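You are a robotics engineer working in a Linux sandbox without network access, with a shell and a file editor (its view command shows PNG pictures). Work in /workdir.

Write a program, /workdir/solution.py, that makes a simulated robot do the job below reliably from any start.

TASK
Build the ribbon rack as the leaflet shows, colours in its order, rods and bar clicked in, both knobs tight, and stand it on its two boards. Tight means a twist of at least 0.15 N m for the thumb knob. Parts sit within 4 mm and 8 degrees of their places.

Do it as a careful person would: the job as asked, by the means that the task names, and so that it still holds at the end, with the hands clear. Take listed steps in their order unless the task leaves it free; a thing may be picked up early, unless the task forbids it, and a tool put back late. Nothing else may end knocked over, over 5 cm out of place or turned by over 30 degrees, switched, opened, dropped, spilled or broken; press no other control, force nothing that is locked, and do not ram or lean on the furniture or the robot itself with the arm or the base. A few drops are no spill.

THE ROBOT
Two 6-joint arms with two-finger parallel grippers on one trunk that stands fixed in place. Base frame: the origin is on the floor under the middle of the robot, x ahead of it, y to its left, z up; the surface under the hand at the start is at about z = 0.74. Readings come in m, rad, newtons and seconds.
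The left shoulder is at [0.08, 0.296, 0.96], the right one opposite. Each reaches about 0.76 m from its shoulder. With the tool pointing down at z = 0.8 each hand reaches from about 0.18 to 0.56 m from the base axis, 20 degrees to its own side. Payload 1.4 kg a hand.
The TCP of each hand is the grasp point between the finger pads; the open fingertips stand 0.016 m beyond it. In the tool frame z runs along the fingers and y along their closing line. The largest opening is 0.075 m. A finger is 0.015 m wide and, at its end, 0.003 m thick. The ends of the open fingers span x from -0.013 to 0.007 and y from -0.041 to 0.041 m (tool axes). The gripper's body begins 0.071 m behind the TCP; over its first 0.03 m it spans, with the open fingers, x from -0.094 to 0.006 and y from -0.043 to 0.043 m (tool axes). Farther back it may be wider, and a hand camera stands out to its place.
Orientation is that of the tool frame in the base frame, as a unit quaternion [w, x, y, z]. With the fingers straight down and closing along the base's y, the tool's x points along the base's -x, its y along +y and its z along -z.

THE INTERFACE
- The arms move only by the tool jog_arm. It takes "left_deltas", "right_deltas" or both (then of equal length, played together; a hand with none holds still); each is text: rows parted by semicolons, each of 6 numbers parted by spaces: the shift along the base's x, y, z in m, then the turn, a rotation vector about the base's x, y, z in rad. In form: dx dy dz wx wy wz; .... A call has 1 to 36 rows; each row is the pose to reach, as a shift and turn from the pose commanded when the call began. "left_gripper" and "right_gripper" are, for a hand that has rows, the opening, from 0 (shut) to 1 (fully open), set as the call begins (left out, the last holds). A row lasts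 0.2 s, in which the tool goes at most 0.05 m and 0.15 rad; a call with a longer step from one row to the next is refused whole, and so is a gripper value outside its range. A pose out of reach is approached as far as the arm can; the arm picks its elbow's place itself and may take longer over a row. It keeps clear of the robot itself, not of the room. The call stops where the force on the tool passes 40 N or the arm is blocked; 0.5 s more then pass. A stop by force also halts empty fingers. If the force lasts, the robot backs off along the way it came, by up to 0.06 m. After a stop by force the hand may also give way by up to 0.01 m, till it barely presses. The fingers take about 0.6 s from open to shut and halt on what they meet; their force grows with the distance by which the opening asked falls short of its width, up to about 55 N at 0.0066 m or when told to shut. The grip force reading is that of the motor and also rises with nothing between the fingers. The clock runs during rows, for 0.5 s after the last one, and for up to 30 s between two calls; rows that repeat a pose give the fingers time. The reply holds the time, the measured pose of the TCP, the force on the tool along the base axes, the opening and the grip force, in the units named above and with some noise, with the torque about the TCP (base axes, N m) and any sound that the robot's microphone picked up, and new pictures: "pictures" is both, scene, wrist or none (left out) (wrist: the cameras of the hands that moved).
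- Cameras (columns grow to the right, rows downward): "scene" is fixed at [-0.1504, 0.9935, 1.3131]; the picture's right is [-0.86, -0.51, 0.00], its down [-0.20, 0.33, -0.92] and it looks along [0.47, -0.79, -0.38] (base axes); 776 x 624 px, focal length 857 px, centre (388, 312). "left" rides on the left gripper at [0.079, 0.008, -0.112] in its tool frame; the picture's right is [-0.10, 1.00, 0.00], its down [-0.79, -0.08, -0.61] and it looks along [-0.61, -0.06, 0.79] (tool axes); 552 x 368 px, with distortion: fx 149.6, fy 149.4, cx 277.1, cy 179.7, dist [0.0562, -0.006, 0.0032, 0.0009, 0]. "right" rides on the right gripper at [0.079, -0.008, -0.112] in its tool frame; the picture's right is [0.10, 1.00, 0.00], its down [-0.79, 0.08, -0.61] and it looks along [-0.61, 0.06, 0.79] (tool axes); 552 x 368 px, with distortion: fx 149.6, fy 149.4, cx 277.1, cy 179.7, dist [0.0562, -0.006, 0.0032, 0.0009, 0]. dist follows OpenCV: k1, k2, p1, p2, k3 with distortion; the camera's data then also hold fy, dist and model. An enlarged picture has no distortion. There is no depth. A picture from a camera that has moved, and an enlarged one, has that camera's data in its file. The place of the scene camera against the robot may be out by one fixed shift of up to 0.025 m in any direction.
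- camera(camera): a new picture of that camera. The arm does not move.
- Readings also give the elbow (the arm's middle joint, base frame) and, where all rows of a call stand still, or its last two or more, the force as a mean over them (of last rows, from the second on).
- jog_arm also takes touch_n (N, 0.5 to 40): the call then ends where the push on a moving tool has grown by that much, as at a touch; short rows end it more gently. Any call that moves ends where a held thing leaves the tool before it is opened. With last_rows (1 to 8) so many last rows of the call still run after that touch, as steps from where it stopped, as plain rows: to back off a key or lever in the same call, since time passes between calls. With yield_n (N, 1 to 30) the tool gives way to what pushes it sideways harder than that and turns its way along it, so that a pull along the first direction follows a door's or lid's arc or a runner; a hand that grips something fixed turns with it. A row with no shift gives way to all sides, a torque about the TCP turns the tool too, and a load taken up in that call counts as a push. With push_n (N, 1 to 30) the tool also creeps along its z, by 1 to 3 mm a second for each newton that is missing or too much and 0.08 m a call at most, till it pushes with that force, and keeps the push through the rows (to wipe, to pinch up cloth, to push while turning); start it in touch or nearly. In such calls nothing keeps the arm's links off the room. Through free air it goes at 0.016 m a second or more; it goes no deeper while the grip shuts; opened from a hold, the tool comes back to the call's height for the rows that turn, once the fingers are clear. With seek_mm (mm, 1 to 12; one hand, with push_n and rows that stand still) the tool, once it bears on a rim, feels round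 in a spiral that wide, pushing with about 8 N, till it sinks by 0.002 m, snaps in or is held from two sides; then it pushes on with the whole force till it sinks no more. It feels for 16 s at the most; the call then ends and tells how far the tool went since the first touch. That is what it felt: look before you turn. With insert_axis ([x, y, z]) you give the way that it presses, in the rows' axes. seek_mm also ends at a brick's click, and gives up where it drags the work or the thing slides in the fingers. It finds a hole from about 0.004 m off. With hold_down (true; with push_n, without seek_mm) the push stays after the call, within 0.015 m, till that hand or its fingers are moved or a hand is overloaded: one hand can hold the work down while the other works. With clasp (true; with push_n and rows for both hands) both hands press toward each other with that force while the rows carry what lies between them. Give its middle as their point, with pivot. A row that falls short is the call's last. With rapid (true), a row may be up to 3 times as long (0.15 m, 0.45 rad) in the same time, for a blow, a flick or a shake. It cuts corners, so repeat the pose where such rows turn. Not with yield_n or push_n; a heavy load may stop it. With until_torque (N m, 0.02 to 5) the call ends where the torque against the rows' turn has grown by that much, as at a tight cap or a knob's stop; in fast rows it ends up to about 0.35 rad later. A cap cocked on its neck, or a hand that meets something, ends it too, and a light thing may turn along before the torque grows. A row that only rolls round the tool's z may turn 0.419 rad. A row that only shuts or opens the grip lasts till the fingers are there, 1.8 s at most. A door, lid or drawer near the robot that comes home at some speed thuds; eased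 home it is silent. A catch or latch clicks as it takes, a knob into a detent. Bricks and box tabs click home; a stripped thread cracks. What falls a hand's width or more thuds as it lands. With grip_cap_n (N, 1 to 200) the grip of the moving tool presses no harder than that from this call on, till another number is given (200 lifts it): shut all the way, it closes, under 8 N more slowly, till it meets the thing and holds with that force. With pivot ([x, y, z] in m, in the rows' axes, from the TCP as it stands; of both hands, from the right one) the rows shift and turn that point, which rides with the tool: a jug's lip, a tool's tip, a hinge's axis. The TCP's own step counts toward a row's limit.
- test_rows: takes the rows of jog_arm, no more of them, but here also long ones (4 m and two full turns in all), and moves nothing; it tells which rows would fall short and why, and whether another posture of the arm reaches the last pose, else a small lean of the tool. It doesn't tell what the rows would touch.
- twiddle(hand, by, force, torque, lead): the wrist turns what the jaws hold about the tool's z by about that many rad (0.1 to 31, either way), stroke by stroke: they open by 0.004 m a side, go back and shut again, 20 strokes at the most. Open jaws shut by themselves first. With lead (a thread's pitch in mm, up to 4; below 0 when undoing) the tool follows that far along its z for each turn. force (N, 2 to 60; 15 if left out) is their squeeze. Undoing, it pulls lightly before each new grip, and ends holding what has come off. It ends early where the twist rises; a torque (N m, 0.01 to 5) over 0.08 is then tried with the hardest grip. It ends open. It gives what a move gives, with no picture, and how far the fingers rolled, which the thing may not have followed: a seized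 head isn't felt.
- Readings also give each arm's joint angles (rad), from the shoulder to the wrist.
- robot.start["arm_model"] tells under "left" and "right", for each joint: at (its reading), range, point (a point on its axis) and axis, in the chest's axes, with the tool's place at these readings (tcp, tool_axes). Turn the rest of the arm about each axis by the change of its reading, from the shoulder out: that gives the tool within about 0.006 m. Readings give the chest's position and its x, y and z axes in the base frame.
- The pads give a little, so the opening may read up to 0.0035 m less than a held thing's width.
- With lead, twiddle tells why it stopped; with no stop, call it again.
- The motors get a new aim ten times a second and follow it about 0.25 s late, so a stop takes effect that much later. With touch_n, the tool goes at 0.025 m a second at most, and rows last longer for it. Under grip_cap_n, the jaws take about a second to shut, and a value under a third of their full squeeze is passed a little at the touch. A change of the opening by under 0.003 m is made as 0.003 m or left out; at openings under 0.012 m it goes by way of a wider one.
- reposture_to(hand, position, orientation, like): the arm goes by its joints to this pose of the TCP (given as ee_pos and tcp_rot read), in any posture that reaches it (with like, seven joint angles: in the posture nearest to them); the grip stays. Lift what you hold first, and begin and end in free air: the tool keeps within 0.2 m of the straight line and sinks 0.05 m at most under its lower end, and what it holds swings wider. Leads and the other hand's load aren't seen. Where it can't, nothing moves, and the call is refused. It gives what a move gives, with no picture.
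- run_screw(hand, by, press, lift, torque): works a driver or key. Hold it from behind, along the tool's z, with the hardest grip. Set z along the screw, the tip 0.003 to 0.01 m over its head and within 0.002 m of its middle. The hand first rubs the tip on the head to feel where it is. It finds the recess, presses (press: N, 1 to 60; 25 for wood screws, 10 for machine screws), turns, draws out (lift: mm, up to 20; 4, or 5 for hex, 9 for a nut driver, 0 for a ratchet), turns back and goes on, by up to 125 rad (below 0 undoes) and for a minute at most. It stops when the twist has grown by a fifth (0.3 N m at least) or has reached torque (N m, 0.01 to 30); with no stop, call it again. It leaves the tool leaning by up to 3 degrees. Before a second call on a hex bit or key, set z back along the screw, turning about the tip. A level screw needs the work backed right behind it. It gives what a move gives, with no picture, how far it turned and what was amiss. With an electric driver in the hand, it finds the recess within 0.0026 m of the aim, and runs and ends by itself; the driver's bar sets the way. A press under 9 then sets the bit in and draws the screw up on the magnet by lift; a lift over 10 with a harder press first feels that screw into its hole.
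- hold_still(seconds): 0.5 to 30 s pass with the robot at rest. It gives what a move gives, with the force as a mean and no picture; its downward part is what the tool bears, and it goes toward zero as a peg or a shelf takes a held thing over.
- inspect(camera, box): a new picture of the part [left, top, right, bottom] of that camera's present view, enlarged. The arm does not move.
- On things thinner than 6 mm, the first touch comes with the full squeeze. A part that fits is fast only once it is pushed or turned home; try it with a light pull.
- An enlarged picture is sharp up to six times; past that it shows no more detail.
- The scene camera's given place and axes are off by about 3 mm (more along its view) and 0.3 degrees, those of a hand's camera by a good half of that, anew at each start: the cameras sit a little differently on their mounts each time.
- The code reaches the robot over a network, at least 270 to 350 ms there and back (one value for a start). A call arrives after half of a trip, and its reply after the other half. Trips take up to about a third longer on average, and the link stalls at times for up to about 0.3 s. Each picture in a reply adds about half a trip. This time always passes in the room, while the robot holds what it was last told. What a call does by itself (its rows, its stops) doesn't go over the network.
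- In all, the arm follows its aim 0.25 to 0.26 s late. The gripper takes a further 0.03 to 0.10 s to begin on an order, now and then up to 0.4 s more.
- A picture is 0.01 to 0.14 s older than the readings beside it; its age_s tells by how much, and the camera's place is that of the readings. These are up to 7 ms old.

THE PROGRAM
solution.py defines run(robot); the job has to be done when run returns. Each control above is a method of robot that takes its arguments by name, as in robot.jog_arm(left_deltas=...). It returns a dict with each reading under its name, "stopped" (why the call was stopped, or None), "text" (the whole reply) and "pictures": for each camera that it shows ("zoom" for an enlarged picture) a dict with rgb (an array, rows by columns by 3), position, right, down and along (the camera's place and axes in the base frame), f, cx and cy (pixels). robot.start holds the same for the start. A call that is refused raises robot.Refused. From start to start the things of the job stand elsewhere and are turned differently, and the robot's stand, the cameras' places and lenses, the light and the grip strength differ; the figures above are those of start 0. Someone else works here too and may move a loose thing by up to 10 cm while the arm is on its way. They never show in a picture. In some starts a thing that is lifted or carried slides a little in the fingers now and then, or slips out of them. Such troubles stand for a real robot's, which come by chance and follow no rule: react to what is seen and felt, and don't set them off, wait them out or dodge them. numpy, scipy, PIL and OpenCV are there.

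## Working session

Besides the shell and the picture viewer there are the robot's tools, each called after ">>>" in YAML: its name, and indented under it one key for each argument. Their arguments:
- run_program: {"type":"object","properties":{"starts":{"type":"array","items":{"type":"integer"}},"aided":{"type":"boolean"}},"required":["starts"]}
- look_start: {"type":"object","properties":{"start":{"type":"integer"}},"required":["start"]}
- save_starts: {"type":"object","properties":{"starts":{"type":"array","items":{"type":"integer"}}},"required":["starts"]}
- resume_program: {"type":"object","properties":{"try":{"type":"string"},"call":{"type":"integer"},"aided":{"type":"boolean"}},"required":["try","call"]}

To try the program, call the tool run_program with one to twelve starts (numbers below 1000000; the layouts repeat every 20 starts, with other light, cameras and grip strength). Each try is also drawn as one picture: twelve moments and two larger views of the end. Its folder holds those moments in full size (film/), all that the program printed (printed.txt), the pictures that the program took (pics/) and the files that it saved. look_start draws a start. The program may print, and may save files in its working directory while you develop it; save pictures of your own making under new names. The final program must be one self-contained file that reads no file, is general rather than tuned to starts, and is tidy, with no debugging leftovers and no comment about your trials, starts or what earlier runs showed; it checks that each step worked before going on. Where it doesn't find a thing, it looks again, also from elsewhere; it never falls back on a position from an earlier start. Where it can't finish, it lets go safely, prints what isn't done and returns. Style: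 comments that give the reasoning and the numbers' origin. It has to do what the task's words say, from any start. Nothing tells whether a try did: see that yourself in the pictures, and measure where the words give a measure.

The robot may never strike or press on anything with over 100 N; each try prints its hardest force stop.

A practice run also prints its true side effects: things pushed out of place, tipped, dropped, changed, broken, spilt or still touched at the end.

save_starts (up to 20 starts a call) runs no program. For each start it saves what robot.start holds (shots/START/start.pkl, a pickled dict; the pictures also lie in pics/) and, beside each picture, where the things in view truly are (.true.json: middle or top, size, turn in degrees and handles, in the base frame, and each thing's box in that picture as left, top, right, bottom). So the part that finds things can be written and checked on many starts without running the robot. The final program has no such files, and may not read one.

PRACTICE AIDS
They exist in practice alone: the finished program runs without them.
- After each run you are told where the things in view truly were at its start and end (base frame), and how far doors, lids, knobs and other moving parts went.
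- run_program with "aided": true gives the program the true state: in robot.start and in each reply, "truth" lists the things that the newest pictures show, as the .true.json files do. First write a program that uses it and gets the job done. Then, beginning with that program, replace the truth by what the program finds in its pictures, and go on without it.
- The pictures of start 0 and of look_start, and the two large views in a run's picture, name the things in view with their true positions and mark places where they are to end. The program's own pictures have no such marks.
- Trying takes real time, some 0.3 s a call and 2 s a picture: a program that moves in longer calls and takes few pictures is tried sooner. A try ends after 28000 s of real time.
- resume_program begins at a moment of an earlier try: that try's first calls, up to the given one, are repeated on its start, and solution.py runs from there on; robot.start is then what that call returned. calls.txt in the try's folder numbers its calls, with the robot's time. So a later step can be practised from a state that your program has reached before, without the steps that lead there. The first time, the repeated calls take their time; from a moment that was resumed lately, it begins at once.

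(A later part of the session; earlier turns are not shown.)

```bash
cd /workdir && cat src/c_shapes.py src/e_arm.py
```

```text
# ---------------------------------------------------------------------------------------------------------------------
# The parts' shapes, measured in enlarged pictures. z runs along the rods.

# Paint: hue in degrees, its tolerance, and the least saturation (about two thirds of what the part shows).
PAINTS = {"teal": (185, 22, 0.26), "wood": (31, 11, 0.25), "red": (-2, 13, 0.40), "orange": (22, 10, 0.42),
          "yellow": (48, 11, 0.45), "green": (133, 26, 0.26), "blue": (225, 16, 0.38), "purple": (269, 20, 0.30),
          "pink": (333, 14, 0.24), "knob": (2, 13, 0.24)}

# Boards: origin under the middle, x toward the square-cornered edge that they stand on, y away from the bar.
BOARD_WIDTH, BOARD_LENGTH, BOARD_THICK = 58 * MM, 172 * MM, 14 * MM
HOLES = {name: np.array([-3, y, 0]) * MM for name, y in (("bar", -68), ("middle", -16), ("far", 50))}
# Rods and bar: origin at the lower shoulder, which comes to rest on the teal board.
TENON, SPAN, STUD, PIN = 12 * MM, 92 * MM, 25 * MM, 12 * MM
ROLL_RADIUS = 26 * MM
ROLL_HEIGHTS = {"red": 18 * MM, "orange": 22 * MM, "yellow": 24 * MM, "green": 26 * MM,
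                "purple": 26 * MM, "blue": 24 * MM, "pink": 22 * MM, "black": 18 * MM}
KNOB_RADIUS, KNOB_FOOT, KNOB_HEIGHT = 12.7 * MM, 4 * MM, 15 * MM
TRAY_WIDTH, TRAY_RIM, SOCKET = 180 * MM, 11 * MM, 14 * MM

EDGE_STEP = 1 * MM
# One row for each point on an edge. `out` leads off the painted face; `border` tells that the paint ends there.
EDGE = np.dtype([("at", float, 3), ("along", float, 3), ("out", float, 3), ("paint", "U8"), ("border", bool)])


def edges(at, along, out, paint, border=True):
    result = np.zeros(len(at), EDGE)
    result["at"], result["along"], result["out"], result["paint"], result["border"] = at, along, out, paint, border
    return result


def circle(radius, centre=(0, 0), start=0.0, sweep=2 * np.pi):
    count = int(max(24, radius * sweep / EDGE_STEP))
    angles = start + sweep * (np.arange(count) + 0.5) / count
    return np.asarray(centre)[:2] + radius * np.c_[np.cos(angles), np.sin(angles)]


def screens(planes, eye, points):
    """Which points a convex body hides from the eye. It is given by its planes: normal . x + offset <= 0 inside."""
    at_eye = planes[:, :3] @ eye + planes[:, 3]
    closing = at_eye - (points @ planes[:, :3].T + planes[:, 3])
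    share = at_eye / np.where(np.abs(closing) < 1e-12, 1e-12, closing)
    enter = np.where(closing >= 0, share, 0).max(axis=1)
    leave = np.where(closing < 0, share, 1).min(axis=1)
    return np.maximum(enter, 0) < np.minimum(leave, 1)


class Prism:
    """A convex outline (anticlockwise) drawn out along z. `rims` tells whether its lower and upper rim show clearly."""

    def __init__(self, outline, low, high, paint, rims=(True, True)):
        self.low, self.high, self.paint, self.rims = low, high, paint, rims
        self.corners = np.c_[outline, np.zeros(len(outline))]
        sides = np.roll(self.corners, -1, axis=0) - self.corners
        self.normals = np.cross(unit(sides), UP)
        counts = np.maximum(1, np.round(np.linalg.norm(sides, axis=1) / EDGE_STEP)).astype(int)
        self.side = np.repeat(np.arange(len(sides)), counts)
        shares = np.concatenate([(np.arange(count) + 0.5) / count for count in counts])
        self.rim = self.corners[self.side] + shares[:, None] * sides[self.side]
        offsets = -(self.normals * self.corners).sum(axis=1)
        self.planes = np.r_[np.c_[self.normals, offsets], [[0, 0, 1, -high], [0, 0, -1, low]]]
        # The skin is a sparse set of points on the surface, for measuring how near a hand comes.
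        loop = self.rim[::4]
        self.skin = np.concatenate([loop + z * UP for z in np.linspace(low, high, 2 + int((high - low) / (8 * MM)))]
                                   + [loop[::2] * share + high * UP for share in (0.2, 0.6)])

    def edges(self, eye):
        facing = (self.normals * (eye - self.corners)).sum(axis=1) > 0
        front, out = facing[self.side], self.normals[self.side]
        found = []
        for height, way, clear in ((self.low, -1, self.rims[0]), (self.high, 1, self.rims[1])):
            face_seen = (eye[2] - height) * way > 0
            rim = edges(self.rim + height * UP, np.cross(UP, out), out if face_seen else way * UP, self.paint,
                        front != face_seen)
            found.append(rim[clear & (front | face_seen)])
        heights = np.arange(self.low + EDGE_STEP / 2, self.high, EDGE_STEP)[:, None]
        for corner in np.flatnonzero(facing != np.roll(facing, 1)):
            out = unit(self.normals[corner] + self.normals[corner - 1])
            found.append(edges(self.corners[corner] + heights * UP, UP, out, self.paint))
        return np.concatenate(found)


class Marking:
    """Edges that hide nothing: a ring on a face, or a traced line."""

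    planes, skin = None, np.zeros((0, 3))

    def __init__(self, points, seen_from=None):
        self.points, self.seen_from = points, seen_from

    def edges(self, eye):
        if self.seen_from is None:
            return self.points
        # A face that is seen at a grazing angle shows its markings too squashed to use.
        return self.points[unit(eye - self.points["at"]) @ self.seen_from > 0.2]


def drum(radius, low, high, paint, rims=(True, True)):
    return Prism(circle(radius), low, high, paint, rims)


def ring(radius, height, paint, painted_inside, centre=(0, 0), face=1):
    flat = circle(radius, centre)
    out = unit(np.c_[flat - np.asarray(centre)[:2], np.zeros(len(flat))])
    points = edges(np.c_[flat, np.full(len(flat), height)], np.cross(UP, out), out if painted_inside else -out, paint)
    return Marking(points, face * UP)


def board_shape(paint, bore):
    x, y, wide, tight = BOARD_WIDTH / 2, BOARD_LENGTH / 2, 24 * MM, 11.6 * MM
    outline = np.r_[[[x, -y], [x, y]], circle(wide, (wide - x, y - wide), np.pi / 2, np.pi / 2),
                    circle(tight, (tight - x, tight - y), np.pi, np.pi / 2)]
    # The paint ends at the foot of each hole's 1 mm chamfer.
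    holes = [ring(bore, BOARD_THICK - 1 * MM, paint, False, centre) for centre in HOLES.values()]
    return [Prism(outline, 0, BOARD_THICK, paint)] + holes


def rod_shape(paint, radius, tip):
    chamfer = 1.2 * MM
    return [drum(4 * MM, chamfer - TENON, 0, paint, (True, False)),
            drum(radius, 0, SPAN - chamfer, paint),
            drum(3 * MM, SPAN, SPAN + tip - chamfer, "metal", (False, False)),
            drum(3 * MM - chamfer, SPAN + tip - chamfer / 2, SPAN + tip, "metal", (False, True))]


def roll_shape(colour):
    height = ROLL_HEIGHTS[colour]
    # Each face is a coloured ring between a cream hub and a cream rim.
    faces = [ring(radius, z, colour, inside, face=face) for radius, inside in ((11 * MM, False), (24 * MM, True))
             for z, face in ((height, 1), (0, -1))]
    return [drum(25.2 * MM, 2 * MM, height - 2 * MM, colour, (False, False))] + faces


def tray_shape(length):
    """Only the rim matters. Origin in the middle, x along the tray."""
    corners = np.array([[1, -1], [1, 1], [-1, 1], [-1, -1]]) * [length / 2, TRAY_WIDTH / 2]
    shape = Prism(corners, 0, TRAY_RIM, "metal")
    shape.skin = shape.rim[::3] + TRAY_RIM * UP
    return [shape]


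def knob_shape():
    return [drum(KNOB_RADIUS, KNOB_FOOT, KNOB_HEIGHT - 0.8 * MM, "knob"), ring(3.3 * MM, KNOB_HEIGHT, "knob", False)]


class Part(Frame):
    """A frame with a shape. It takes part in pictures only once it has been found."""

    def __init__(self, belief, kind, name, shape, paint):
        super().__init__(belief)
        self.kind, self.name, self.shape, self.paint = kind, name, shape, paint
        self.skin = np.concatenate([piece.skin for piece in shape])
        self.rough = 0.3 * MM if kind == "knob" else 0     # a knob's flutes stray this far from its outline
        self.round = kind in ("rod", "roll", "knob")
        self.found = False
        self.fallen = False     # it may lie on its side, or aslant on something
        self.sunk = False       # a rod's tenon is out of sight in a socket

    def loosen(self, sigma):
        if self.parent is None:
            # On the table, across and along mean level and upright, however the part lies.
            sigma = np.sqrt(np.kron(np.eye(2), self.local[:3, :3].T ** 2) @ sigma ** 2)
        # How a round part is turned about its axis neither shows nor matters.
        super().loosen(sigma * [1, 1, 1, 1, 1, not self.round])

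    @property
    def on_side(self):
        return abs(self.axis[2]) < 0.7

    def rides_on(self, carrier):
        return self.parent is carrier or isinstance(self.parent, Part) and self.parent.rides_on(carrier)

    def edges(self, eye):
        """The edges that face the eye, in base axes."""
        here = self.pose
        result = np.concatenate([piece.edges(put(inverse(here), eye)) for piece in self.shape])
        if self.sunk:
            result = result[result["at"][:, 2] > -0.1 * MM]
        result["at"] = put(here, result["at"])
        result["along"] = result["along"] @ here[:3, :3].T
        result["out"] = result["out"] @ here[:3, :3].T
        return result

    def hides(self, eye, points, margin):
        """Which points lie behind this part, grown by `margin`."""
        back = inverse(self.pose)
        eye, points = put(back, eye), put(back, points)
        hidden = np.zeros(len(points), bool)
        for piece in self.shape:
            if piece.planes is not None:
                hidden |= screens(piece.planes - [0, 0, 0, margin], eye, points)
        return hidden


# ---------------------------------------------------------------------------------------------------------------------
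# The arms.

OPENING = 75 * MM
PAD_GIVE = 1.2 * MM     # the opening reads this much less than a held part's width


class Block:
    """A convex piece of a hand. It hides things and can bump into them."""

    def __init__(self, corners):
        self.corners = np.asarray(corners, float)
        hull = ConvexHull(self.corners)
        self.planes = np.unique(hull.equations.round(9), axis=0)
        self.skin = (np.random.default_rng(0).dirichlet([0.4] * 3, 24) @ self.corners[hull.simplices]).reshape(-1, 3)

    def edges(self, eye):
        return np.zeros(0, EDGE)

    def distance(self, points):
        """From the nearest of these points; below zero if one is inside. Round corners it comes out a little short."""
        return (points @ self.planes[:, :3].T + self.planes[:, 3]).max(axis=1).min(initial=1.0)


def taper(*sections):
    """A block through rectangles (z, x from, x to, y from, y to) in mm, in tool axes."""
    return Block([np.array([x, y, z]) * MM for z, x0, x1, y0, y1 in sections for x in (x0, x1) for y in (y0, y1)])


# A finger on the +y or -y side, from its pad outward. Its shape is traced from the hand's own pictures.
FINGERS = {side: [taper((16, -6, 7, 0, 3 * side), (-14, -28, 7, 0, 8.5 * side)),
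                  taper((-14, -28, 7, 0, 8.5 * side), (-62, -75, 7, 0, 33 * side))] for side in (1, -1)}


def finger_trace(side):
    """The edges of an open fingertip that its camera sees against the table."""
    lines = []
    for start, end, out in (((6.6, 3.35, 9.8), (6.6, 7.45, -13), (0, 1, 0)), ((4.4, 0, 15.2), (-3, 0, 15.2), (0, 0, 1))):
        start, end = np.array([start, end]) * [1, side, 1] * MM
        points = np.linspace(start, end, 24)
        lines.append(edges(points + [0, side * OPENING / 2, 0], unit(end - start), np.multiply(out, [1, side, 1]),
                           "finger"))
    return Marking(np.concatenate(lines))


def camera_pose(data):
    return pose(data["position"], squared_up(np.c_[data["right"], data["down"], data["along"]]))


# The rest of a hand: the palm with the fingers' rails, the wrist with its motor, and the camera.
BODY = [taper((-62, -94, 6, -75, 75), (-101, -94, 6, -75, 75)),
        taper((-101, -80, -6, -37, 37), (-190, -125, -6, -37, 37), (-270, -85, -6, -37, 37)),
        taper((-97, 64, 96, -22, 22), (-132, 64, 100, -22, 22))]
# The plate that the arms stand on overhangs the table's edge.
PLATE = Block([[x, y, z] for x in (-0.3, 0.16) for y in (-0.5, 0.5) for z in (0.80, 0.857)])


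class Arm:
    """One arm: what it reads, how those readings err, and its moves. All poses given to it are true poses."""

    JOINTS = [0, 1, 3, 4, 5, 6]         # the third of the seven readings is no real joint
    # The errors: each joint's zero, the shoulder's place, the sag of the four loaded joints, and a rest that changes
    # from move to move.
    ZEROS, SHOULDER, SAG, REST = slice(0, 6), slice(6, 12), slice(12, 16), slice(16, 22)
    DRIFT = doubt(0.8, 0.8, 0.2, 0.2)
    STIFFNESS = np.array([80, 80, 80, 10, 10, 10])      # N m per rad, from the force read against the lag
    PLAY = doubt(0.4, 0.2, 0.06, 0.08)      # the gears' play, at each move

    def __init__(self, robot, belief, side):
        self.robot, self.belief, self.side = robot, belief, side
        self.sign = 1 if side == "left" else -1     # the right arm is the left one's mirror image
        model, chest = robot.start["arm_model"][side], np.array(robot.start["chest position"])
        self.zero, self.limits, self.points, axes = (np.array(model[key], float)[self.JOINTS]
                                                     for key in ("at", "range", "point", "axis"))
        self.points, self.axes = self.points + chest, unit(axes)
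        self.tool = pose(model["tcp"] + chest, squared_up(np.array(model["tool_axes"]).T))
        self.errors = np.zeros(22)
        self.slot = belief.enrol(self, np.r_[[2.2 * DEG] * 6, doubt(5, 5, 0.6, 0.6), [0.6 * DEG] * 4, self.DRIFT])
        self.fingers = [Part(belief, "hand", "finger", FINGERS[sign], "black") for sign in (1, -1)]
        self.body = Part(belief, "hand", "palm", BODY[:2], "black")
        self.tips = Part(belief, "hand", "fingertips", [finger_trace(1), finger_trace(-1)], "black")
        for part in self.fingers + [self.body, self.tips]:
            part.parent = self
        self.angles, self.shots = self.zero, 1
        self.read(robot.start)
        self.command, self.droop = self.reading, np.zeros(6)
        data = robot.start["pictures"][side]
        self.mount = inverse(self.reading) @ camera_pose(data)
        self.camera = Frame(belief, self, self.mount, doubt(1.5, 3, 0.2, 0.2))
        self.lens, self.gains = Lens(data), white_balance(data["rgb"])

    def read(self, reply):
        w, x, y, z = reply[self.side + "_tcp_rot"]
        self.reading = pose(reply[self.side + "_ee_pos"], Rotation.from_quat([x, y, z, w]).as_matrix())
        self.width = reply[self.side + "_gripper_width"]
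        self.force = np.array(reply[self.side + "_wrist_force"])
        self.torque = np.array(reply[self.side + "_torque"])
        angles = np.array(reply[self.side + "_joint angles"])[self.JOINTS]
        # The changing rest is forgotten as the joints move on, over about a quarter of a radian.
        moved = np.linalg.norm(angles - self.angles)
        kept = np.exp(-moved / 0.25)
        rest = slice(self.slot.start + self.REST.start, self.slot.stop)
        self.errors[self.REST] *= kept
        self.belief.cov[rest, :] *= kept
        self.belief.cov[:, rest] *= kept
        self.belief.cov[rest, rest] += np.diag(self.DRIFT ** 2 * (1 - kept ** 2) + self.PLAY ** 2 * min(1, moved / 0.005))
        self.angles = angles
        for finger, sign in zip(self.fingers, (1, -1)):
            finger.local = pose([0, sign * self.width / 2, 0])
        self.correct(0)

    def correct(self, step):
        self.errors += step
        self.pose, self.by_error = self.truly(self.reading, self.angles)

    def sway(self, point):
        result = np.zeros((6, len(self.belief.cov)))
        result[:, self.slot] = lever(point - self.pose[:3, 3]) @ self.by_error
        return result

    def kinematics(self, angles):
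        """The tool's pose at these joint angles, and its twist for each joint."""
        chain, axes, points = pose(), [], []
        for axis, point, spin in zip(self.axes, self.points, turn(self.axes * (angles - self.zero)[:, None])):
            axes.append(chain[:3, :3] @ axis)
            points.append(put(chain, point))
            chain = chain @ pose(point - spin @ point, spin)
        tool = chain @ self.tool
        return tool, np.c_[np.cross(axes, tool[:3, 3] - points), axes].T

    def solve(self, reading):
        """Joint angles for a reading, and by how much the arm is too short for it. The first joint turns the plane in
        which the next three work; the axes of the last two meet in that plane, at the hub."""
        foot, shoulder, elbow, wrist = self.points[:4]
        hub = self.points[5] + self.axes[5] * np.dot(self.points[4] - self.points[5], self.axes[5])
        upper, fore, last = np.linalg.norm([elbow - shoulder, wrist - elbow, hub - wrist], axis=1)
        kink = self.zero[2] - angle_between(elbow - shoulder, wrist - elbow)
        hub = put(reading @ inverse(self.tool), hub)
        bearing = yaw_of(hub - foot)
        axes = turn(-bearing * UP) @ reading[:3, :3]
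        dip = np.pi / 2 + wrapped(np.arctan2(axes[0, 2], axes[2, 2]) - np.pi / 2)
        out = np.linalg.norm((hub - foot)[:2]) - np.linalg.norm((shoulder - foot)[:2]) - last * np.sin(dip)
        rise = hub[2] - shoulder[2] - last * np.cos(dip)
        bend = np.arccos(np.clip((out ** 2 + rise ** 2 - upper ** 2 - fore ** 2) / (2 * upper * fore), -1, 1))
        lean = np.arctan2(out, rise) - np.arctan2(fore * np.sin(bend), upper + fore * np.cos(bend))
        angles = [-self.sign * bearing, lean, bend + kink, dip - lean - bend - kink, np.arccos(-self.sign * axes[1, 2]),
                  self.sign * np.arctan2(-axes[1, 0], axes[1, 1])]
        return np.array(angles), max(0, np.hypot(out, rise) - upper - fore)

    def truly(self, reading, angles):
        """The true pose behind a reading, and its twist for each of the errors."""
        nominal, jacobian = self.kinematics(angles)
        load = jacobian[2, 1:5] / 0.3       # the lever of the hand's weight on each joint, in units of 0.3 m
        bent, jacobian = self.kinematics(angles + self.errors[self.ZEROS] + np.r_[0, self.errors[self.SAG] * load, 0])
        tool = bent @ inverse(nominal) @ reading
        from_shoulder = lever(tool[:3, 3] - self.points[0])
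        tool = nudged(tool, from_shoulder @ self.errors[self.SHOULDER] + self.errors[self.REST])
        return tool, np.c_[jacobian, from_shoulder, jacobian[:, 1:5] * load, np.eye(6)]

    def reading_for(self, target, rounds=3):
        reading = target
        for _ in range(rounds):
            reading = nudged(reading, twist_between(self.truly(reading, self.solve(reading)[0])[0], target))
        return reading

    def leeway(self, target):
        """How far (rad) the joints stay from their limits at this pose; below zero if it is out of reach. A nearly
        straight elbow counts as a limit, as small corrections would need large swings of it."""
        angles, short = self.solve(self.reading_for(target, rounds=1))
        spare = min((angles - self.limits[:, 0]).min(), (self.limits[:, 1] - angles).min(), angles[2] - 0.5)
        return spare - short / (50 * MM)

    def order(self, control, **arguments):
        reply = getattr(self.robot, control)(**arguments)
        self.read(reply)
        if reply["stopped"]:
            self.command, self.droop = self.reading, np.zeros(6)
        return reply

    def jog(self, commands, opening=None, **options):
        """Plays commanded poses, one to a row. The reply's text is that of all the calls this takes."""
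        if opening is not None:
            options[self.side + "_gripper"] = float(np.clip(opening / OPENING, 0, 1))
        text = ""
        for first in range(0, len(commands), 36):
            rows = commands[first:first + 36]
            options[self.side + "_deltas"] = ";".join(
                " ".join(f"{value:.5f}" for value in twist_between(self.command, row)) for row in rows)
            self.command = rows[-1]
            reply = self.order("jog_arm", **options)
            text += reply["text"]
            if reply["stopped"]:
                break
        return {**reply, "text": text}

    def wobble(self, rows, sizes):
        """Rows with a to and fro of all joints (sizes in mrad) laid over them. Dry friction holds a joint up to
        7 mrad off its aim; a wobble that dies away leaves it within about one."""
        shake = self.kinematics(self.solve(rows[-1])[0])[1] @ np.array([0.6, 1, -1, 0.8, 0.8, 0.8]) / 1000
        return [nudged(row, shake * size * (-1) ** count) for count, (row, size) in enumerate(zip(rows, sizes))]

    def command_for(self, target):
        return nudged(self.reading_for(target), self.droop)

    def move(self, *targets, stride=30 * MM, exact=False, **options):
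        """Goes through true poses. An exact move is for free air only."""
        rows = [self.command]
        for target in targets:
            # The arm trails its aim, so it would cut a corner where the aim did not wait.
            rows += rows[-1:] * (len(rows) > 1) + steps(rows[-1], self.command_for(target), stride)
        end = rows[-1:]
        if exact:
            rows += end * 2 + self.wobble(end * 8, np.linspace(10, 3, 8))
        reply = self.jog(rows[1:] + end * 3, **options)
        if exact and not reply["stopped"]:
            # Part of what is missing is friction, which will be different next time.
            self.droop += 0.6 * (twist_between(self.reading, self.command) - self.droop)
        return reply

    def settle(self, target, within, **options):
        """Exact moves until the tool is near enough."""
        for _ in range(4):
            if np.linalg.norm(twist_between(self.pose, target)[:2]) < within and abs(self.pose[2, 3] - target[2, 3]) < 1.5 * MM:
                break
            if self.move(target, exact=True, **options)["stopped"]:
                break

    def creep(self, target, **options):
        """A slow move that wobbles all the way, so that it keeps to its line and finds a chamfer."""
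        rows = steps(self.command, self.command_for(target), 2 * MM)
        rows = self.wobble(rows + rows[-1:] * 6, [8] * len(rows) + [8, 7, 6, 5, 4, 3]) + rows[-1:] * 2
        return self.jog(rows, **options)

    def pressing(self, newtons, reading):
        """The command that pushes straight down on what the tool touches at this reading. The joints are springs, so
        each is aimed as far beyond its place as its share of the load needs. Aiming the tool straight into the work
        would also push sideways, by about a third."""
        angles = self.solve(reading)[0]
        torques = -newtons * self.truly(reading, angles)[1][2, self.ZEROS]
        beyond = self.kinematics(angles + torques / self.STIFFNESS)[0] @ inverse(self.kinematics(angles)[0])
        return nudged(beyond @ reading, self.droop)

    def press(self, newtons):
        """Pushes straight down; 0 lets off."""
        rows = steps(self.command, self.pressing(newtons, self.reading), 4 * MM)
        return self.jog(rows + rows[-1:] * 3)

    def grip(self, opening, **options):
        return self.jog([self.command], opening, **options)

    def picture(self, points=None, margin=10):
        """A picture enlarged on these points (sharp up to six times), or the whole view."""
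        for _ in range(4):
            if points is None:
                data = self.robot.camera(camera=self.side)["pictures"][self.side]
            else:
                data = self.robot.inspect(camera=self.side, box=self.box(points, margin))["pictures"]["zoom"]
            # A picture is a little older than the camera's place that comes with it, so the arm has to be at rest.
            mount = inverse(self.reading) @ camera_pose(data)
            if np.linalg.norm(mount[:3, 3] - self.mount[:3, 3]) < 1.5 * MM:
                break
            self.order("hold_still", seconds=0.7)
        self.shots += 1
        self.mount = nudged(self.mount, twist_between(self.mount, mount) / self.shots)
        self.reading = camera_pose(data) @ inverse(self.mount)
        self.correct(0)
        return Picture(data, self.camera, self.gains)

    def box(self, points, margin):
        size = self.lens.size
        pixels = np.clip(self.lens.project(put(inverse(self.camera.pose), points)), 0, size)
        low, high = pixels.min(axis=0) - margin, pixels.max(axis=0) + margin
        half = size / 2 * np.clip(((high - low) / size).max(), 1 / 6, 0.9)
        middle = np.clip((low + high) / 2, half, size - half)
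        return [int(round(value)) for value in np.r_[middle - half, middle + half]]
```

```bash
cd /workdir && cat src/d_vision.py src/z_dev.py w/x_drop.py w/x_full.py
```

```text
# ---------------------------------------------------------------------------------------------------------------------
# Pictures, and matching parts in them.

def soft(value, limit, width):
    """A soft test of value > limit."""
    return np.clip((value - limit) / width + 0.5, 0, 1)


def sample(image, pixels):
    """Values between the pixels; a pixel's middle lies at half coordinates."""
    return map_coordinates(image, [pixels[..., 1] - 0.5, pixels[..., 0] - 0.5], order=1, mode="nearest")


def white_balance(rgb):
    """Gains that make the table grey: it is the bright, nearly colourless area in the picture's upper half."""
    upper = rgb[:len(rgb) // 2].reshape(-1, 3).astype(np.float32)
    bright = upper.max(axis=1)
    table = (bright > np.percentile(bright, 60)) & (upper.min(axis=1) > 0.7 * bright)
    white = np.median(upper[table], axis=0) if table.any() else np.ones(3)
    return (white.mean() / white).astype(np.float32)


class Lens:
    """Maps points in a camera's own axes to pixels and back."""

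    def __init__(self, data):
        self.focal = np.array([data["f"], data.get("fy", data["f"])])
        self.centre = np.array([data["cx"], data["cy"]])
        self.distortion = np.array(data.get("dist", np.zeros(5)), float)
        self.size = np.array(data["rgb"].shape[1::-1])

    def distort(self, flat):
        k1, k2, p1, p2, k3 = self.distortion
        x, y = flat[..., 0], flat[..., 1]
        r2 = x * x + y * y
        bulge = 1 + np.minimum(r2, 5) * (k1 + np.minimum(r2, 5) * (k2 + np.minimum(r2, 5) * k3))
        return np.stack([x * bulge + 2 * p1 * x * y + p2 * (r2 + 2 * x * x),
                         y * bulge + p1 * (r2 + 2 * y * y) + 2 * p2 * x * y], axis=-1)

    def project(self, points):
        return self.distort(points[..., :2] / np.maximum(points[..., 2:], 1e-3)) * self.focal + self.centre

    def rays(self, pixels):
        target = (np.asarray(pixels, float) - self.centre) / self.focal
        flat = target.copy()
        for _ in range(8):
            flat += 0.9 * (target - self.distort(flat))
        return np.concatenate([flat, np.ones(flat.shape[:-1] + (1,))], axis=-1)


class Picture:
    """One picture of a hand's camera. It is valid until that arm moves."""

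    def __init__(self, data, camera, gains):
        self.lens, self.camera = Lens(data), camera
        self.rgb = data["rgb"].astype(np.float32) * gains
        self.hsv = cv2.cvtColor(cv2.GaussianBlur(self.rgb, (0, 0), 0.8) / 255, cv2.COLOR_RGB2HSV)
        self.white = np.percentile(self.hsv[..., 2], 90)
        self.cache = {}

    def project(self, points):
        return self.lens.project(put(inverse(self.camera.pose), points))

    def on_level(self, pixels, height):
        """Where the pixels' rays meet a level plane (far away for rays that do not)."""
        rays = self.lens.rays(pixels) @ self.camera.pose[:3, :3].T
        eye = self.camera.position
        return eye + rays * ((height - eye[2]) / np.minimum(rays[..., 2:], -1e-3))

    def paint(self, name, lenient=False):
        """How well each pixel fits a paint, from 0 to 1. The lenient test is for a part whose place is known. In a
        hand's shadow all is very dark, so that black is only what is darker than its neighbours, and the bluish room
        light shifts a pale hue by up to 25 degrees; the glossy teal looks half as strong at a grazing angle."""
        if (name, lenient) not in self.cache:
            hue, saturation, value = np.moveaxis(self.hsv, 2, 0)
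            value = value / self.white
            if name in ("black", "finger"):
                limit = 0.4
                if lenient and name == "black":
                    limit = np.minimum(limit, 1.5 * cv2.erode(value, np.ones((17, 17))) + 0.07)
                fit = soft(limit, value, 0.35 * limit)
            elif name == "metal":
                # In an overview: a thin streak, lighter or darker than what is round it.
                closed, opened = (cv2.morphologyEx(value, way, np.ones((5, 5))) for way in (cv2.MORPH_CLOSE, cv2.MORPH_OPEN))
                fit = soft(closed - opened, 0.06, 0.02)
            else:
                (middle, tolerance, least), darkest = PAINTS[name], 0.16
                if lenient:
                    tolerance += 18 if name == "pink" else 8
                    least, darkest = least / 2 if name == "teal" else least, 0.04
                off = np.abs((hue - middle + 180) % 360 - 180)
                fit = soft(tolerance, off, 6) * soft(saturation, least, 0.1) * soft(value, darkest, 0.05)
            self.cache[name, lenient] = fit
        return self.cache[name, lenient]

    def grain(self, blur):
        """Edge strength by direction (xx, xy, yy), capped so that faint edges count nearly as much as bold ones."""
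        if blur not in self.cache:
            smooth = cv2.GaussianBlur(self.rgb, (0, 0), 1.2)
            dx, dy = (cv2.Sobel(smooth, -1, a, b, scale=0.125) for a, b in ((1, 0), (0, 1)))
            tensor = np.stack([(dx * dx).sum(2), (dx * dy).sum(2), (dy * dy).sum(2)], axis=2)
            tensor /= tensor[..., :1] + tensor[..., 2:] + 16
            self.cache[blur] = cv2.GaussianBlur(tensor, (0, 0), blur)
        return self.cache[blur]

    def painted(self, points, inside, outside):
        """How well the pixels on both sides of edges fit their paint. Bare metal may look like anything but wood."""
        result = np.ones(inside.shape[:-1])
        for name in set(points["paint"]):
            these = points["paint"] == name
            if name == "metal":
                result[these] -= 0.9 * sample(self.paint("wood"), inside[these])
            else:
                fit, border = self.paint(name, lenient=True), points["border"][these, None]
                result[these] = sample(fit, inside[these]) * (1 - 0.7 * border * sample(fit, outside[these]))
        return result


class Outline:
    """A part's visible edges in a picture, and how they move with a twist of the part."""

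    SPACING = 4     # pixels between edge points; closer ones would tell nothing new

    def __init__(self, picture, part, others):
        eye, origin = picture.camera.position, part.position
        # What is fixed to the teal board is matched along with it, as the board itself comes to be mostly hidden.
        whole = [part] + [other for other in others if other.parent is part and other.kind in ("rod", "board")]
        points = np.concatenate([piece.edges(eye) for piece in whole])
        pixels = picture.project(points["at"])
        keep = np.all((pixels > 4) & (pixels < picture.lens.size - 4), axis=1)
        points, pixels = points[keep], pixels[keep]
        cells = np.c_[np.floor(pixels / self.SPACING), points["border"]]
        keep = np.sort(np.unique(cells, axis=0, return_index=True)[1])
        points = points[keep]
        # A part's own pieces are shrunk and the sight lines ended early, so that an edge does not hide itself.
        short = points["at"] + 2.5 * MM * unit(eye - points["at"])
        hidden = np.zeros(len(points), bool)
        for other in {*whole, *others}:
            hidden |= other.hides(eye, short, (-0.2 if other in whole else 0.6) * MM)
        points = points[~hidden]
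        pixels, step = picture.project(points["at"]), 0.1 * MM
        by_shift = np.stack([picture.project(points["at"] + step * e) - pixels for e in np.eye(3)], axis=2) / step
        by_turn = np.cross((points["at"] - origin)[:, None, :], by_shift)
        along = unit(np.einsum("nij,nj->ni", by_shift, points["along"]))
        normals = np.c_[along[:, 1], -along[:, 0]]
        normals *= np.sign(np.einsum("ni,nij,nj->n", normals, by_shift, points["out"]))[:, None]
        # Two edges that run side by side a few pixels apart would be mistaken for each other.
        across, lengthwise = (np.abs(axes @ pixels.T - (axes * pixels).sum(axis=1)[:, None])
                              for axes in (normals, along))
        parallel = np.abs(normals @ normals.T) > 0.97
        keep = ~(parallel & (across > 0.8) & (across < 3.5) & (lengthwise < self.SPACING)).any(axis=1)
        self.points, self.pixels, self.normals = points[keep], pixels[keep], normals[keep]
        self.motion = np.concatenate([by_shift, by_turn], axis=2)[keep]
        self.slopes = np.einsum("ni,nij->nj", self.normals, self.motion)
        # Points along a long side all say the same; those on ends, corners and holes are worth more. An edge between
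        # two faces of one paint shows only in some light, and bare metal mirrors what is round it.
        worth = (parallel & (across < 4))[keep].sum(axis=1) ** -0.6
        worth *= np.where(self.points["border"], 1, 0.2) * np.where(self.points["paint"] == "metal", 0.5, 1)
        self.worth = worth / max(worth.sum(), 1e-9)

    def rate(self, picture, twists, blur):
        """A rough score for each of many twists."""
        few = np.searchsorted(np.cumsum(self.worth), (np.arange(100) + 0.5) / 100)
        normals = self.normals[few, None]
        pixels = self.pixels[few, None] + np.einsum("nij,mj->nmi", self.motion[few], twists)
        column, row = np.moveaxis(np.clip(pixels, 0, picture.lens.size - 1).astype(int), 2, 0)
        tensor = picture.grain(blur)[row, column]
        x, y = normals[..., 0], normals[..., 1]
        across = tensor[..., 0] * x * x + 2 * tensor[..., 1] * x * y + tensor[..., 2] * y * y
        gap = (1.5 + blur / 2) * normals
        return (across * (0.1 + picture.painted(self.points[few], pixels - gap, pixels + gap))).mean(axis=0)

    def roughly(self, picture, spread):
        """The best twist within a covariance, by sampling ever more closely round the best samples."""
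        random = np.random.default_rng(0)
        values, vectors = np.linalg.eigh(spread)
        root = vectors * np.sqrt(np.maximum(values, 0))
        reach = np.sqrt(np.mean(np.square(self.slopes @ root).sum(axis=1)))
        best, scale = np.zeros((1, 6)), 1.3
        while True:
            blur = int(np.clip(reach * scale / 4, 1, 6))
            trials = best[random.integers(len(best), size=500)] + scale * random.normal(size=(500, 6))
            trials = np.r_[best, trials]
            scores = self.rate(picture, trials @ root.T, blur) * np.exp(-np.square(trials).sum(axis=1) / 150)
            best, scale = trials[np.argsort(-scores)[:8]], scale / 2.2
            if reach * scale < 0.7:
                return root @ best[0]

    def measure(self, picture, window):
        """For each point: how far off along its normal the edge really is, and how sure that is."""
        steps = np.arange(-window - 4, window + 4.1, 0.5)
        normals = self.normals[:, None]
        line = self.pixels[:, None] + steps[None, :, None] * normals
        sideways = normals[..., ::-1] * [1, -1]
        profile = np.stack([sum(sample(picture.rgb[..., c], line + k * sideways) for k in (-1, 0, 1)) / 3
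                            for c in range(3)], axis=2)
        slope = 2 * np.linalg.norm(gaussian_filter1d(profile, 1.6, axis=1, order=1), axis=2)
        peak = (slope >= np.roll(slope, 1, axis=1)) & (slope > np.roll(slope, -1, axis=1)) & (np.abs(steps) <= window)
        sure = peak * soft(slope, 3, 4) * picture.painted(self.points, line - 2.5 * normals, line + 2.5 * normals)
        pick = (sure * np.sqrt(slope) * np.exp(-np.square(steps / window))).argmax(axis=1)
        pick = np.clip(pick, 5, len(steps) - 6)
        rows = np.arange(len(pick))
        # The lens blurs light, not the picture's gamma-coded values: the edge is the middle of the step in light.
        light = (profile[rows[:, None], pick[:, None] + np.arange(-5, 6)] / 255) ** 2.2
        rise = np.maximum(np.einsum("nsc,nc->ns", np.diff(light, axis=1), light[:, -1] - light[:, 0]), 0) ** 2
        middle = rise @ (np.arange(10) - 4.5) / np.maximum(rise.sum(axis=1), 1e-20) / 2
        return steps[pick] + middle, sure[rows, pick]


class Match:
    """Fits one part in one picture, starting from the estimate. Nothing is changed until `accept`."""

    EDGE_NOISE = 0.35                           # pixels
    INDEPENDENT = 40                            # neighbouring points share their errors: count at most this many
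    FLOOR = doubt(0.12, 0.12, 0.08, 0.08)       # the shapes and the lens are known no better

    def __init__(self, picture, part, others, search=None):
        self.part, self.camera, self.quality, self.count = part, picture.camera, 0.0, 0
        start, sway = part.local, self.sway()
        self.spread = sway @ part.belief.cov @ sway.T + np.diag(self.FLOOR ** 2)
        self.twist = np.zeros(6)
        spread = self.spread
        if search is not None:
            spread = np.linalg.inv(np.linalg.inv(spread) + np.diag(search ** -2.0))
        base, carrier = part.pose, pose() if part.parent is None else part.parent.pose
        try:
            for window in (None, 5, 3, 2):
                part.local = inverse(carrier) @ nudged(base, self.twist)
                self.outline = Outline(picture, part, others)
                self.count = len(self.outline.points)
                if self.count < 10:
                    self.quality = 0.0
                    return
                if window is None:
                    self.twist = self.outline.roughly(picture, spread)
                else:
                    self.refine(picture, window)
        finally:
            part.local = start
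        self.pose = nudged(base, self.twist)

    def refine(self, picture, window):
        rough = self.part.rough * np.linalg.norm(self.outline.slopes[:, :3], axis=1).max()
        offsets, sure = self.outline.measure(picture, window + rough)
        # A seventh unknown takes up how much wider or narrower the blur makes the whole part look.
        slopes = np.c_[self.outline.slopes, np.ones(self.count)]
        offsets = offsets + slopes[:, :6] @ self.twist
        prior = np.zeros((7, 7))
        prior[:6, :6], prior[6, 6] = np.linalg.inv(self.spread), 0.25 ** -2
        solution = np.r_[self.twist, 0]
        for tolerance in np.geomspace(window, max(0.8, window / 3), 6) + 2 * rough:
            self.misses = offsets - slopes @ solution
            weights = sure / (1 + np.square(self.misses / tolerance)) ** 2
            weights *= min(1, self.INDEPENDENT / max(weights.sum(), 1e-9)) / (self.EDGE_NOISE + rough / 2) ** 2
            weight, pull = slopes.T @ (weights[:, None] * slopes), slopes.T @ (weights * offsets)
            solution = np.linalg.solve(weight + prior, pull)
        self.twist = solution[:6]
        share = weight[:6, 6] / (weight[6, 6] + prior[6, 6])
        self.weight, self.pull = weight[:6, :6] - np.outer(share, weight[6, :6]), pull[:6] - share * pull[6]
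        self.hits = (sure > 0.25) & (np.abs(self.misses) < 1.2 + rough)
        self.quality = self.hits @ self.outline.worth
        self.surprise = np.sqrt(self.twist @ prior[:6, :6] @ self.twist)

    def sway(self):
        return self.part.sway(self.part.position) - self.camera.sway(self.part.position)

    def accept(self):
        # What was measured is the part's pose against the camera, so it moves along as the camera's is corrected.
        damping = np.linalg.inv(np.eye(6) + self.weight @ np.diag(self.FLOOR ** 2))
        weight, slope = damping @ self.weight, damping @ (self.pull - self.weight @ self.twist)
        from_base = inverse(self.camera.pose)

        def observe():
            change = self.camera.pose @ from_base
            back = np.kron(np.eye(2), change[:3, :3].T)
            return back @ self.sway(), weight, slope + weight @ back @ twist_between(self.part.pose, change @ self.pose)

        self.part.belief.learn(observe)
# ===================== development harness (not part of the final program) =====================
import sys as _sys, types as _types, pickle as _pickle, time as _time, os as _os, traceback as _tb
np.set_printoptions(precision=2, suppress=True, linewidth=220)
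_mod = _types.ModuleType('sol'); _sys.modules['sol'] = _mod
for _k, _v in list(globals().items()):
    if isinstance(_v, type) and _v.__module__ == Belief.__module__ and _k != 'Belief':
        _v.__module__ = 'sol'; setattr(_mod, _k, _v)
Belief.__module__ = 'sol'; _mod.Belief = Belief
DEV = _types.SimpleNamespace(n=0, log=[], truth=None, pic=None, out='.', trace=[], job=None, overlay=None, time=0, save=True)

def dbg(*a):
    DEV.trace.append('[%d] ' % DEV.n + ' '.join(str(x) for x in a))

def _pack(reply):
    r = dict(reply); r['pictures'] = {}
    for k, p in (reply.get('pictures') or {}).items():
        p = dict(p); p['rgb'] = cv2.imencode('.png', np.ascontiguousarray(p['rgb']))[1].tobytes(); r['pictures'][k] = p
    return r

def _unpack(reply):
    r = dict(reply); r['pictures'] = {}
    for k, p in reply['pictures'].items():
        p = dict(p); p['rgb'] = cv2.imdecode(np.frombuffer(p['rgb'], np.uint8), 1); r['pictures'][k] = p
    return r

_KNOWN = ('time', 'left_', 'right_', 'chest', 'left joints', 'right joints', 'truth')
def _extra(text):
    return ' | '.join(l for l in text.split('\n') if l.strip() and not l.startswith(_KNOWN))[:420]

class _Robot:
    def __init__(s, robot):
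        s._r = robot; s.start = robot.start; s.Refused = robot.Refused
        DEV.log.append(('start', None, _pack(robot.start))); DEV.truth = robot.start.get('truth')
    def __reduce__(s): return (str, ('robot',))
    def __getattr__(s, name):
        def call(**kw):
            try:
                reply = getattr(s._r, name)(**kw)
            except s.Refused as e:
                DEV.n += 1; DEV.log.append((name, kw, str(e))); dbg(name, 'REFUSED', e); raise
            DEV.n += 1; DEV.log.append((name, kw, _pack(reply)))
            if reply.get('truth'): DEV.truth = reply['truth']
            if reply.get('pictures'): _flush(); DEV.pic = DEV.n
            if 'left_ee_pos' in reply:
                DEV.time = reply['time']
                h = kw.get('hand') or ('left' if 'left_deltas' in kw else 'right')
                o = {k: (round(v, 3) if isinstance(v, float) else np.round(v, 2).tolist() if isinstance(v, list) else v) for k, v in kw.items() if not k.endswith('deltas') and k != 'hand'}
                d = kw.get(h + '_deltas', '0 0 0 0 0 0').split(';'); last = np.array(d[-1].split(), float)
                dbg('  ~', name[:4], h[0], '%dr' % len(d), (last[:3] * 1e3).round(1), '%.1f°' % np.degrees(np.linalg.norm(last[3:])), o or '', '->', (np.array(reply[h + '_ee_pos']) * 1e3).round(1),
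                    'F', np.array(reply[h + '_wrist_force']).round(0), *(('T', np.array(reply[h + '_torque'])) if name == 'twiddle' or abs(np.array(reply[h + '_torque'])).max() > .12 else ()), 'w %.1f' % (reply[h + '_gripper_width'] * 1e3), 't%.0f' % reply['time'], reply['stopped'] or '', _extra(reply['text']))
            return reply
        return call

def _flush():
    if DEV.overlay is not None and DEV.save:
        cv2.imwrite('%s/v%03d.jpg' % (DEV.out, DEV.pic or 0), DEV.overlay[..., ::-1], [cv2.IMWRITE_JPEG_QUALITY, 88])
    DEV.overlay = None

_match_init, _match_accept = Match.__init__, Match.accept
def _init(s, picture, part, others, *a, **k):
    _match_init(s, picture, part, others, *a, **k); s._pic = picture
    if DEV.overlay is None: DEV.overlay = np.clip(picture.rgb, 0, 255).astype(np.uint8).copy()
    if s.count >= 10:
        for p, h in zip(s.outline.pixels, s.hits):
            cv2.circle(DEV.overlay, tuple(((p - .5) * 16).astype(int).tolist()), 10, (0, 255, 0) if h else (255, 0, 255), -1, cv2.LINE_AA, 4)
        dbg('    match', part.name, 'q %.2f n %d s %.1f' % (s.quality, s.count, s.surprise), 'mm', (s.twist[:3] * 1e3).round(1), 'deg', np.degrees(s.twist[3:]).round(1), 'f %.0f' % picture.lens.focal[0])
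    else: dbg('    match', part.name, 'unseen', s.count)
def _accept(s):
    _match_accept(s); dbg('      took', s.part.name, _where(s.part))
    for hook in getattr(DEV, 'hooks', []): hook(s)
Match.__init__, Match.accept = _init, _accept

def _where(f):
    p = f.pose
    return '%s yaw %.1f tilt %.1f' % ((p[:3, 3] * 1e3).round(1), np.degrees(yaw_of(p[:3, 0])), np.degrees(angle_between(p[:3, 2], UP)))

def _where_hand(p):
    return '%s yaw %.0f pitch %.0f' % ((p[:3, 3] * 1e3).round(0), np.degrees(yaw_of(np.cross(p[:3, 1], UP))), np.degrees(np.arctan2(p[:3, 2] @ unit(np.cross(p[:3, 1], UP)), -p[2, 2])))

def checkpoint(job, label):
    dbg('=====', label, 't %.0f cpu %.0f' % (DEV.time, _time.process_time()))
    if DEV.save: _pickle.dump((job, label, DEV.n), open('%s/ck%03d_%s.pkl' % (DEV.out, DEV.n, label), 'wb'))

def restore(path, robot):
    job, label, DEV.n = _pickle.load(open(path, 'rb'))
    job.robot = robot
    for arm in (job.left, job.right): arm.robot = robot
    return job, label

_run = run
def run(robot):
    try:
        _run(_Robot(robot))
    except Exception:
        print(_tb.format_exc()[-1500:]); dbg(_tb.format_exc())
    finally:
        _flush()
        open(DEV.out + '/trace.txt', 'w').write('\n'.join(DEV.trace) + '\n')
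        if DEV.save and not getattr(DEV, 'offline', False): _pickle.dump(DEV.log, open('log.pkl', 'wb'))
        print('calls', DEV.n, 'pics', sum(1 for l in DEV.log if isinstance(l[2], dict) and l[2]['pictures']), 'cpu %.0f' % _time.process_time())
# experiment: lets go of chosen parts on the way, to practise picking them up again
DROPS = {'teal board': 1, 'guide bar': 1, 'closing board': 1, 'knob': 2, **{c + ' roll': 1 for c in ROLL_HEIGHTS}}
STEPS = 50
_travel = Hands.travel
def travel(self, arm, goal, opening=None, exact=False):
    held = [p for p in self.parts if p.parent is arm]
    if held and DROPS.get(held[0].name, 0) > 0 and not getattr(held[0], 'dropped', False):
        DROPS[held[0].name] -= 1; held[0].dropped = True
        load = Block(np.concatenate([put(inverse(arm.pose) @ part.pose, part.skin[::3]) for part in self.riders(arm)]))
        corners = [arm.pose, *Space(self, arm, moving=True).way(goal, arm.width, load)]
        path = [h for a, b in zip(corners, corners[1:]) for h in steps(a, b, 10 * MM)]
        k = int(DEV.rng.uniform(0.1, 0.95) * len(path))
        arm.move(*path[:k + 1][::-4][::-1])
        dbg('DROP', held[0].name, _where(held[0])); print('drop', held[0].name, (held[0].position * 1e3).round())
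        arm.grip(OPENING); arm.move(shifted(arm.pose, 60 * MM * UP)); arm.grip(0)
        self.guard(arm, {'stopped': 'dropped'})
    _travel(self, arm, goal, opening, exact)
Hands.travel = travel
def run(robot):
    job = Job(robot); DEV.job = job
    DEV.rng = np.random.default_rng(int(abs(robot.start['right_ee_pos'][0]) * 1e5))
    for name, step in list(job.steps())[:STEPS]:
        checkpoint(job, name.replace(' ', '_'))
        try: job.persist(name, step)
        except Trouble as t:
            print('TROUBLE', t); dbg('TROUBLE', t); job.withdraw(); job.attempt = 0
    checkpoint(job, 'end')
    job.withdraw()
_run0 = run
def run(robot):
    init = Job.__init__
    def keep(s, r): init(s, r); DEV.job = s
    Job.__init__ = keep
    _run0(robot)
    job = DEV.job
    for arm in job.arms: job.overlook(arm)
```

```bash
cd /workdir && cat ed.py build.py && cat w/pl.py w/mock.py && for d in runs/024*; do echo $d; grep -E "took (teal board|rack)" $d/trace.txt | awk 'NR==3||NR%40==0' | tail -4; grep -B0 -A12 "===== standing" $d/trace.txt | grep took | head -1; done
```

```text
def sub(f,a,b,count=1):
    f='/workdir/src/'+f.removesuffix('.py')+'.py' if '/' not in f else f
    s=open(f).read(); assert s.count(a)==count,(f,a,s.count(a)); open(f,'w').write(s.replace(a,b))
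def cut(f,start,end,new):
    f='/workdir/src/'+f.removesuffix('.py')+'.py' if '/' not in f else f
    s=open(f).read(); assert s.count(start)==1,(f,start,s.count(start)); i=s.index(start); j=len(s) if end is None else s.index(end,i); open(f,'w').write(s[:i]+new+s[j:])
import sys,glob,re
# usage: build.py final | dev [extra files...]
mode=sys.argv[1]; files=sorted(glob.glob('src/[a-h]_*.py'))
if mode=='dev': files+=sys.argv[2:]+['src/z_dev.py']
s='\n\n'.join(open(f).read().rstrip('\n')+'\n' for f in files)
if mode=='final': s=''.join(l for l in s.splitlines(True) if not re.match(r'\s*(dbg|checkpoint)\(',l))
open('solution.py','w').write(s); compile(s,'solution.py','exec'); print(len(s.splitlines()),'lines')
from mock import *
import time
for n in map(int,sys.argv[2:]):
    b=stand_in(n); t=time.time(); out=[]
    for name,step in b.steps():
        k=len(S.DEV.trace)
        try: step()
        except (Mishap,Trouble) as e: out.append('FAIL %s: %s'%(name,e)); break
        tr=S.DEV.trace[k:]; ch=[l for l in tr if 'choose' in l]
        if sys.argv[1]=='v': print(name,*tr[:6],sep='\n   ')
        if ch: out.append(ch[-1].split('yaw')[0].split('[')[1].split()[-1][0]+ch[-1].split()[-1]+('*%d'%len(ch) if len(ch)>1 else '')+('!' if any('LEEWAY' in l for l in tr) else ''))
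    print(n,'%.0fs'%(time.time()-t),(b.base.position[:2]*1e3).round(),*out,flush=True)
# offline kinematic stand-in: true poses from the saved layouts, perfect looks
import sys,pickle,numpy as np
sys.path.insert(0,'/workdir'); sys.path.insert(0,'/workdir/w')
import replay, lay
S=replay.load(); globals().update({k:v for k,v in vars(S).items() if not k.startswith('__')})
class R:
    class Refused(Exception): pass
    def __init__(s,n): s.start=pickle.load(open(f'/workdir/shots/{n}/start.pkl','rb'))
def fill(b,n):
    L=lay.layout(n)
    def P(t,z): return pose([*t['centre'][:2],z],turn(t['yaw']*DEG*UP))
    b.base.local=P(L['rack end board'][0],TABLE); b.lid.local=P(L['closing board'][0],TRAY); b.bar.local=P(L['guide bar'][0],.758)
    for r,t in zip(b.rods,sorted(L['reel rod'],key=lambda t:-t['centre'][1])): r.local=P(t,.758)
    for r,t in zip(b.knobs,L['thumb knob']): r.local=P(t,t['foot_top_z'][0])
    Rr=sorted(L['ribbon roll'],key=lambda t:t['centre'][0])
    for i,pair in enumerate((('blue','yellow'),('red','purple'),('green','pink'),('black','orange'))):
        for c,t in zip(pair,sorted(Rr[2*i:2*i+2],key=lambda t:t['centre'][1])):
            b.rolls[c].local=P(t,TRAY)
            if abs(t['size'][2]-ROLL_HEIGHTS[c])>1e-4: print('layout',n,'colour order differs',c)
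    for p in b.parts: p.found=True
    return L
def stand_in(n,verbose=False):
    S.DEV.save=False; S.DEV.trace.clear()
    b=Job(R(n)); fill(b,n)
    def jog(arm,commands,opening=None,**o):
        arm.command=arm.reading=commands[-1]; arm.angles=arm.solve(arm.reading)[0]
        worst=min(arm.leeway(c) for c in commands)
        if worst<0 and not o.get('free'): S.dbg('LEEWAY %.2f'%worst)
        if opening is not None: arm.width=opening if opening>0 else girth(b.last)[0]-MM
        for f,s in zip(arm.fingers,(1,-1)): f.local=pose([0,s*arm.width/2,0])
        arm.correct(0); return {'stopped':None,'text':'snap'}
    Arm.jog=jog; Arm.press=lambda arm,*a,**k:{'stopped':None,'text':'snap'}
    def look(arm,*p,**k): b.last=p[0]; return [True]*len(p)
    b.look=look
    for arm in b.arms: arm.move(pose([0.30, 0.22 * arm.sign, 0.99], tool_axes(0, 12 * DEG)))
    b.survey=b.place_trays; Job.screw=lambda j,arm,knob,*a,**k:(setattr(knob,'local',pose((SPAN+BOARD_THICK)*UP)),0.3)[1]
    return b
runs/024_start1
[63]       took teal board [479.9 -89.1 740.3] yaw 114.1 tilt 0.1
runs/024_start18
[25]       took teal board [551.6 -30.4 740.1] yaw -138.7 tilt 0.1
[176]       took teal board [319.3  -9.7 740.2] yaw -90.8 tilt 0.0
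[318]       took teal board [319.1 -10.4 740.1] yaw -91.2 tilt 0.0
[535]       took teal board [327.1  -8.8 740.5] yaw -89.0 tilt 0.0
[597]       took rack [325.3  -9.9 740.4] yaw -88.1 tilt 0.1
runs/024_start3
[24]       took teal board [453.6  97.7 740.1] yaw 32.1 tilt 0.1
[171]       took teal board [321.3   4.1 740. ] yaw -89.1 tilt 0.1
[321]       took teal board [321.6   3.9 740.1] yaw -89.4 tilt 0.0
[561]       took teal board [324.1   2.4 740.2] yaw -87.7 tilt 0.1
[661]       took rack [324.8   1.5 740.2] yaw -87.2 tilt 0.1
runs/024_start5
[24]       took teal board [418.5 -90.3 740.2] yaw -11.8 tilt 0.1
[198]       took teal board [318.8 -21.9 740.1] yaw -90.9 tilt 0.0
[351]       took teal board [317.3 -21.4 740.3] yaw -90.2 tilt 0.1
[587]       took teal board [316.9 -21.3 740.3] yaw -95.8 tilt 0.1
[614]       took rack [315.6 -21.9 740.2] yaw -94.3 tilt 0.1
runs/024_start7
[29]       took teal board [401.4  23.2 740.2] yaw 169.4 tilt 0.1
[185]       took teal board [317.4 -13.2 740.2] yaw -90.4 tilt 0.0
[347]       took teal board [317.3 -13.  740.3] yaw -90.1 tilt 0.0
[575]       took teal board [320.9 -15.  740.4] yaw -86.1 tilt 0.0
[611]       took rack [319.2 -17.2 740.3] yaw -85.9 tilt 0.1
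runs/024_start8
[25]       took teal board [401.7  17.7 740.2] yaw -104.7 tilt 0.1
```

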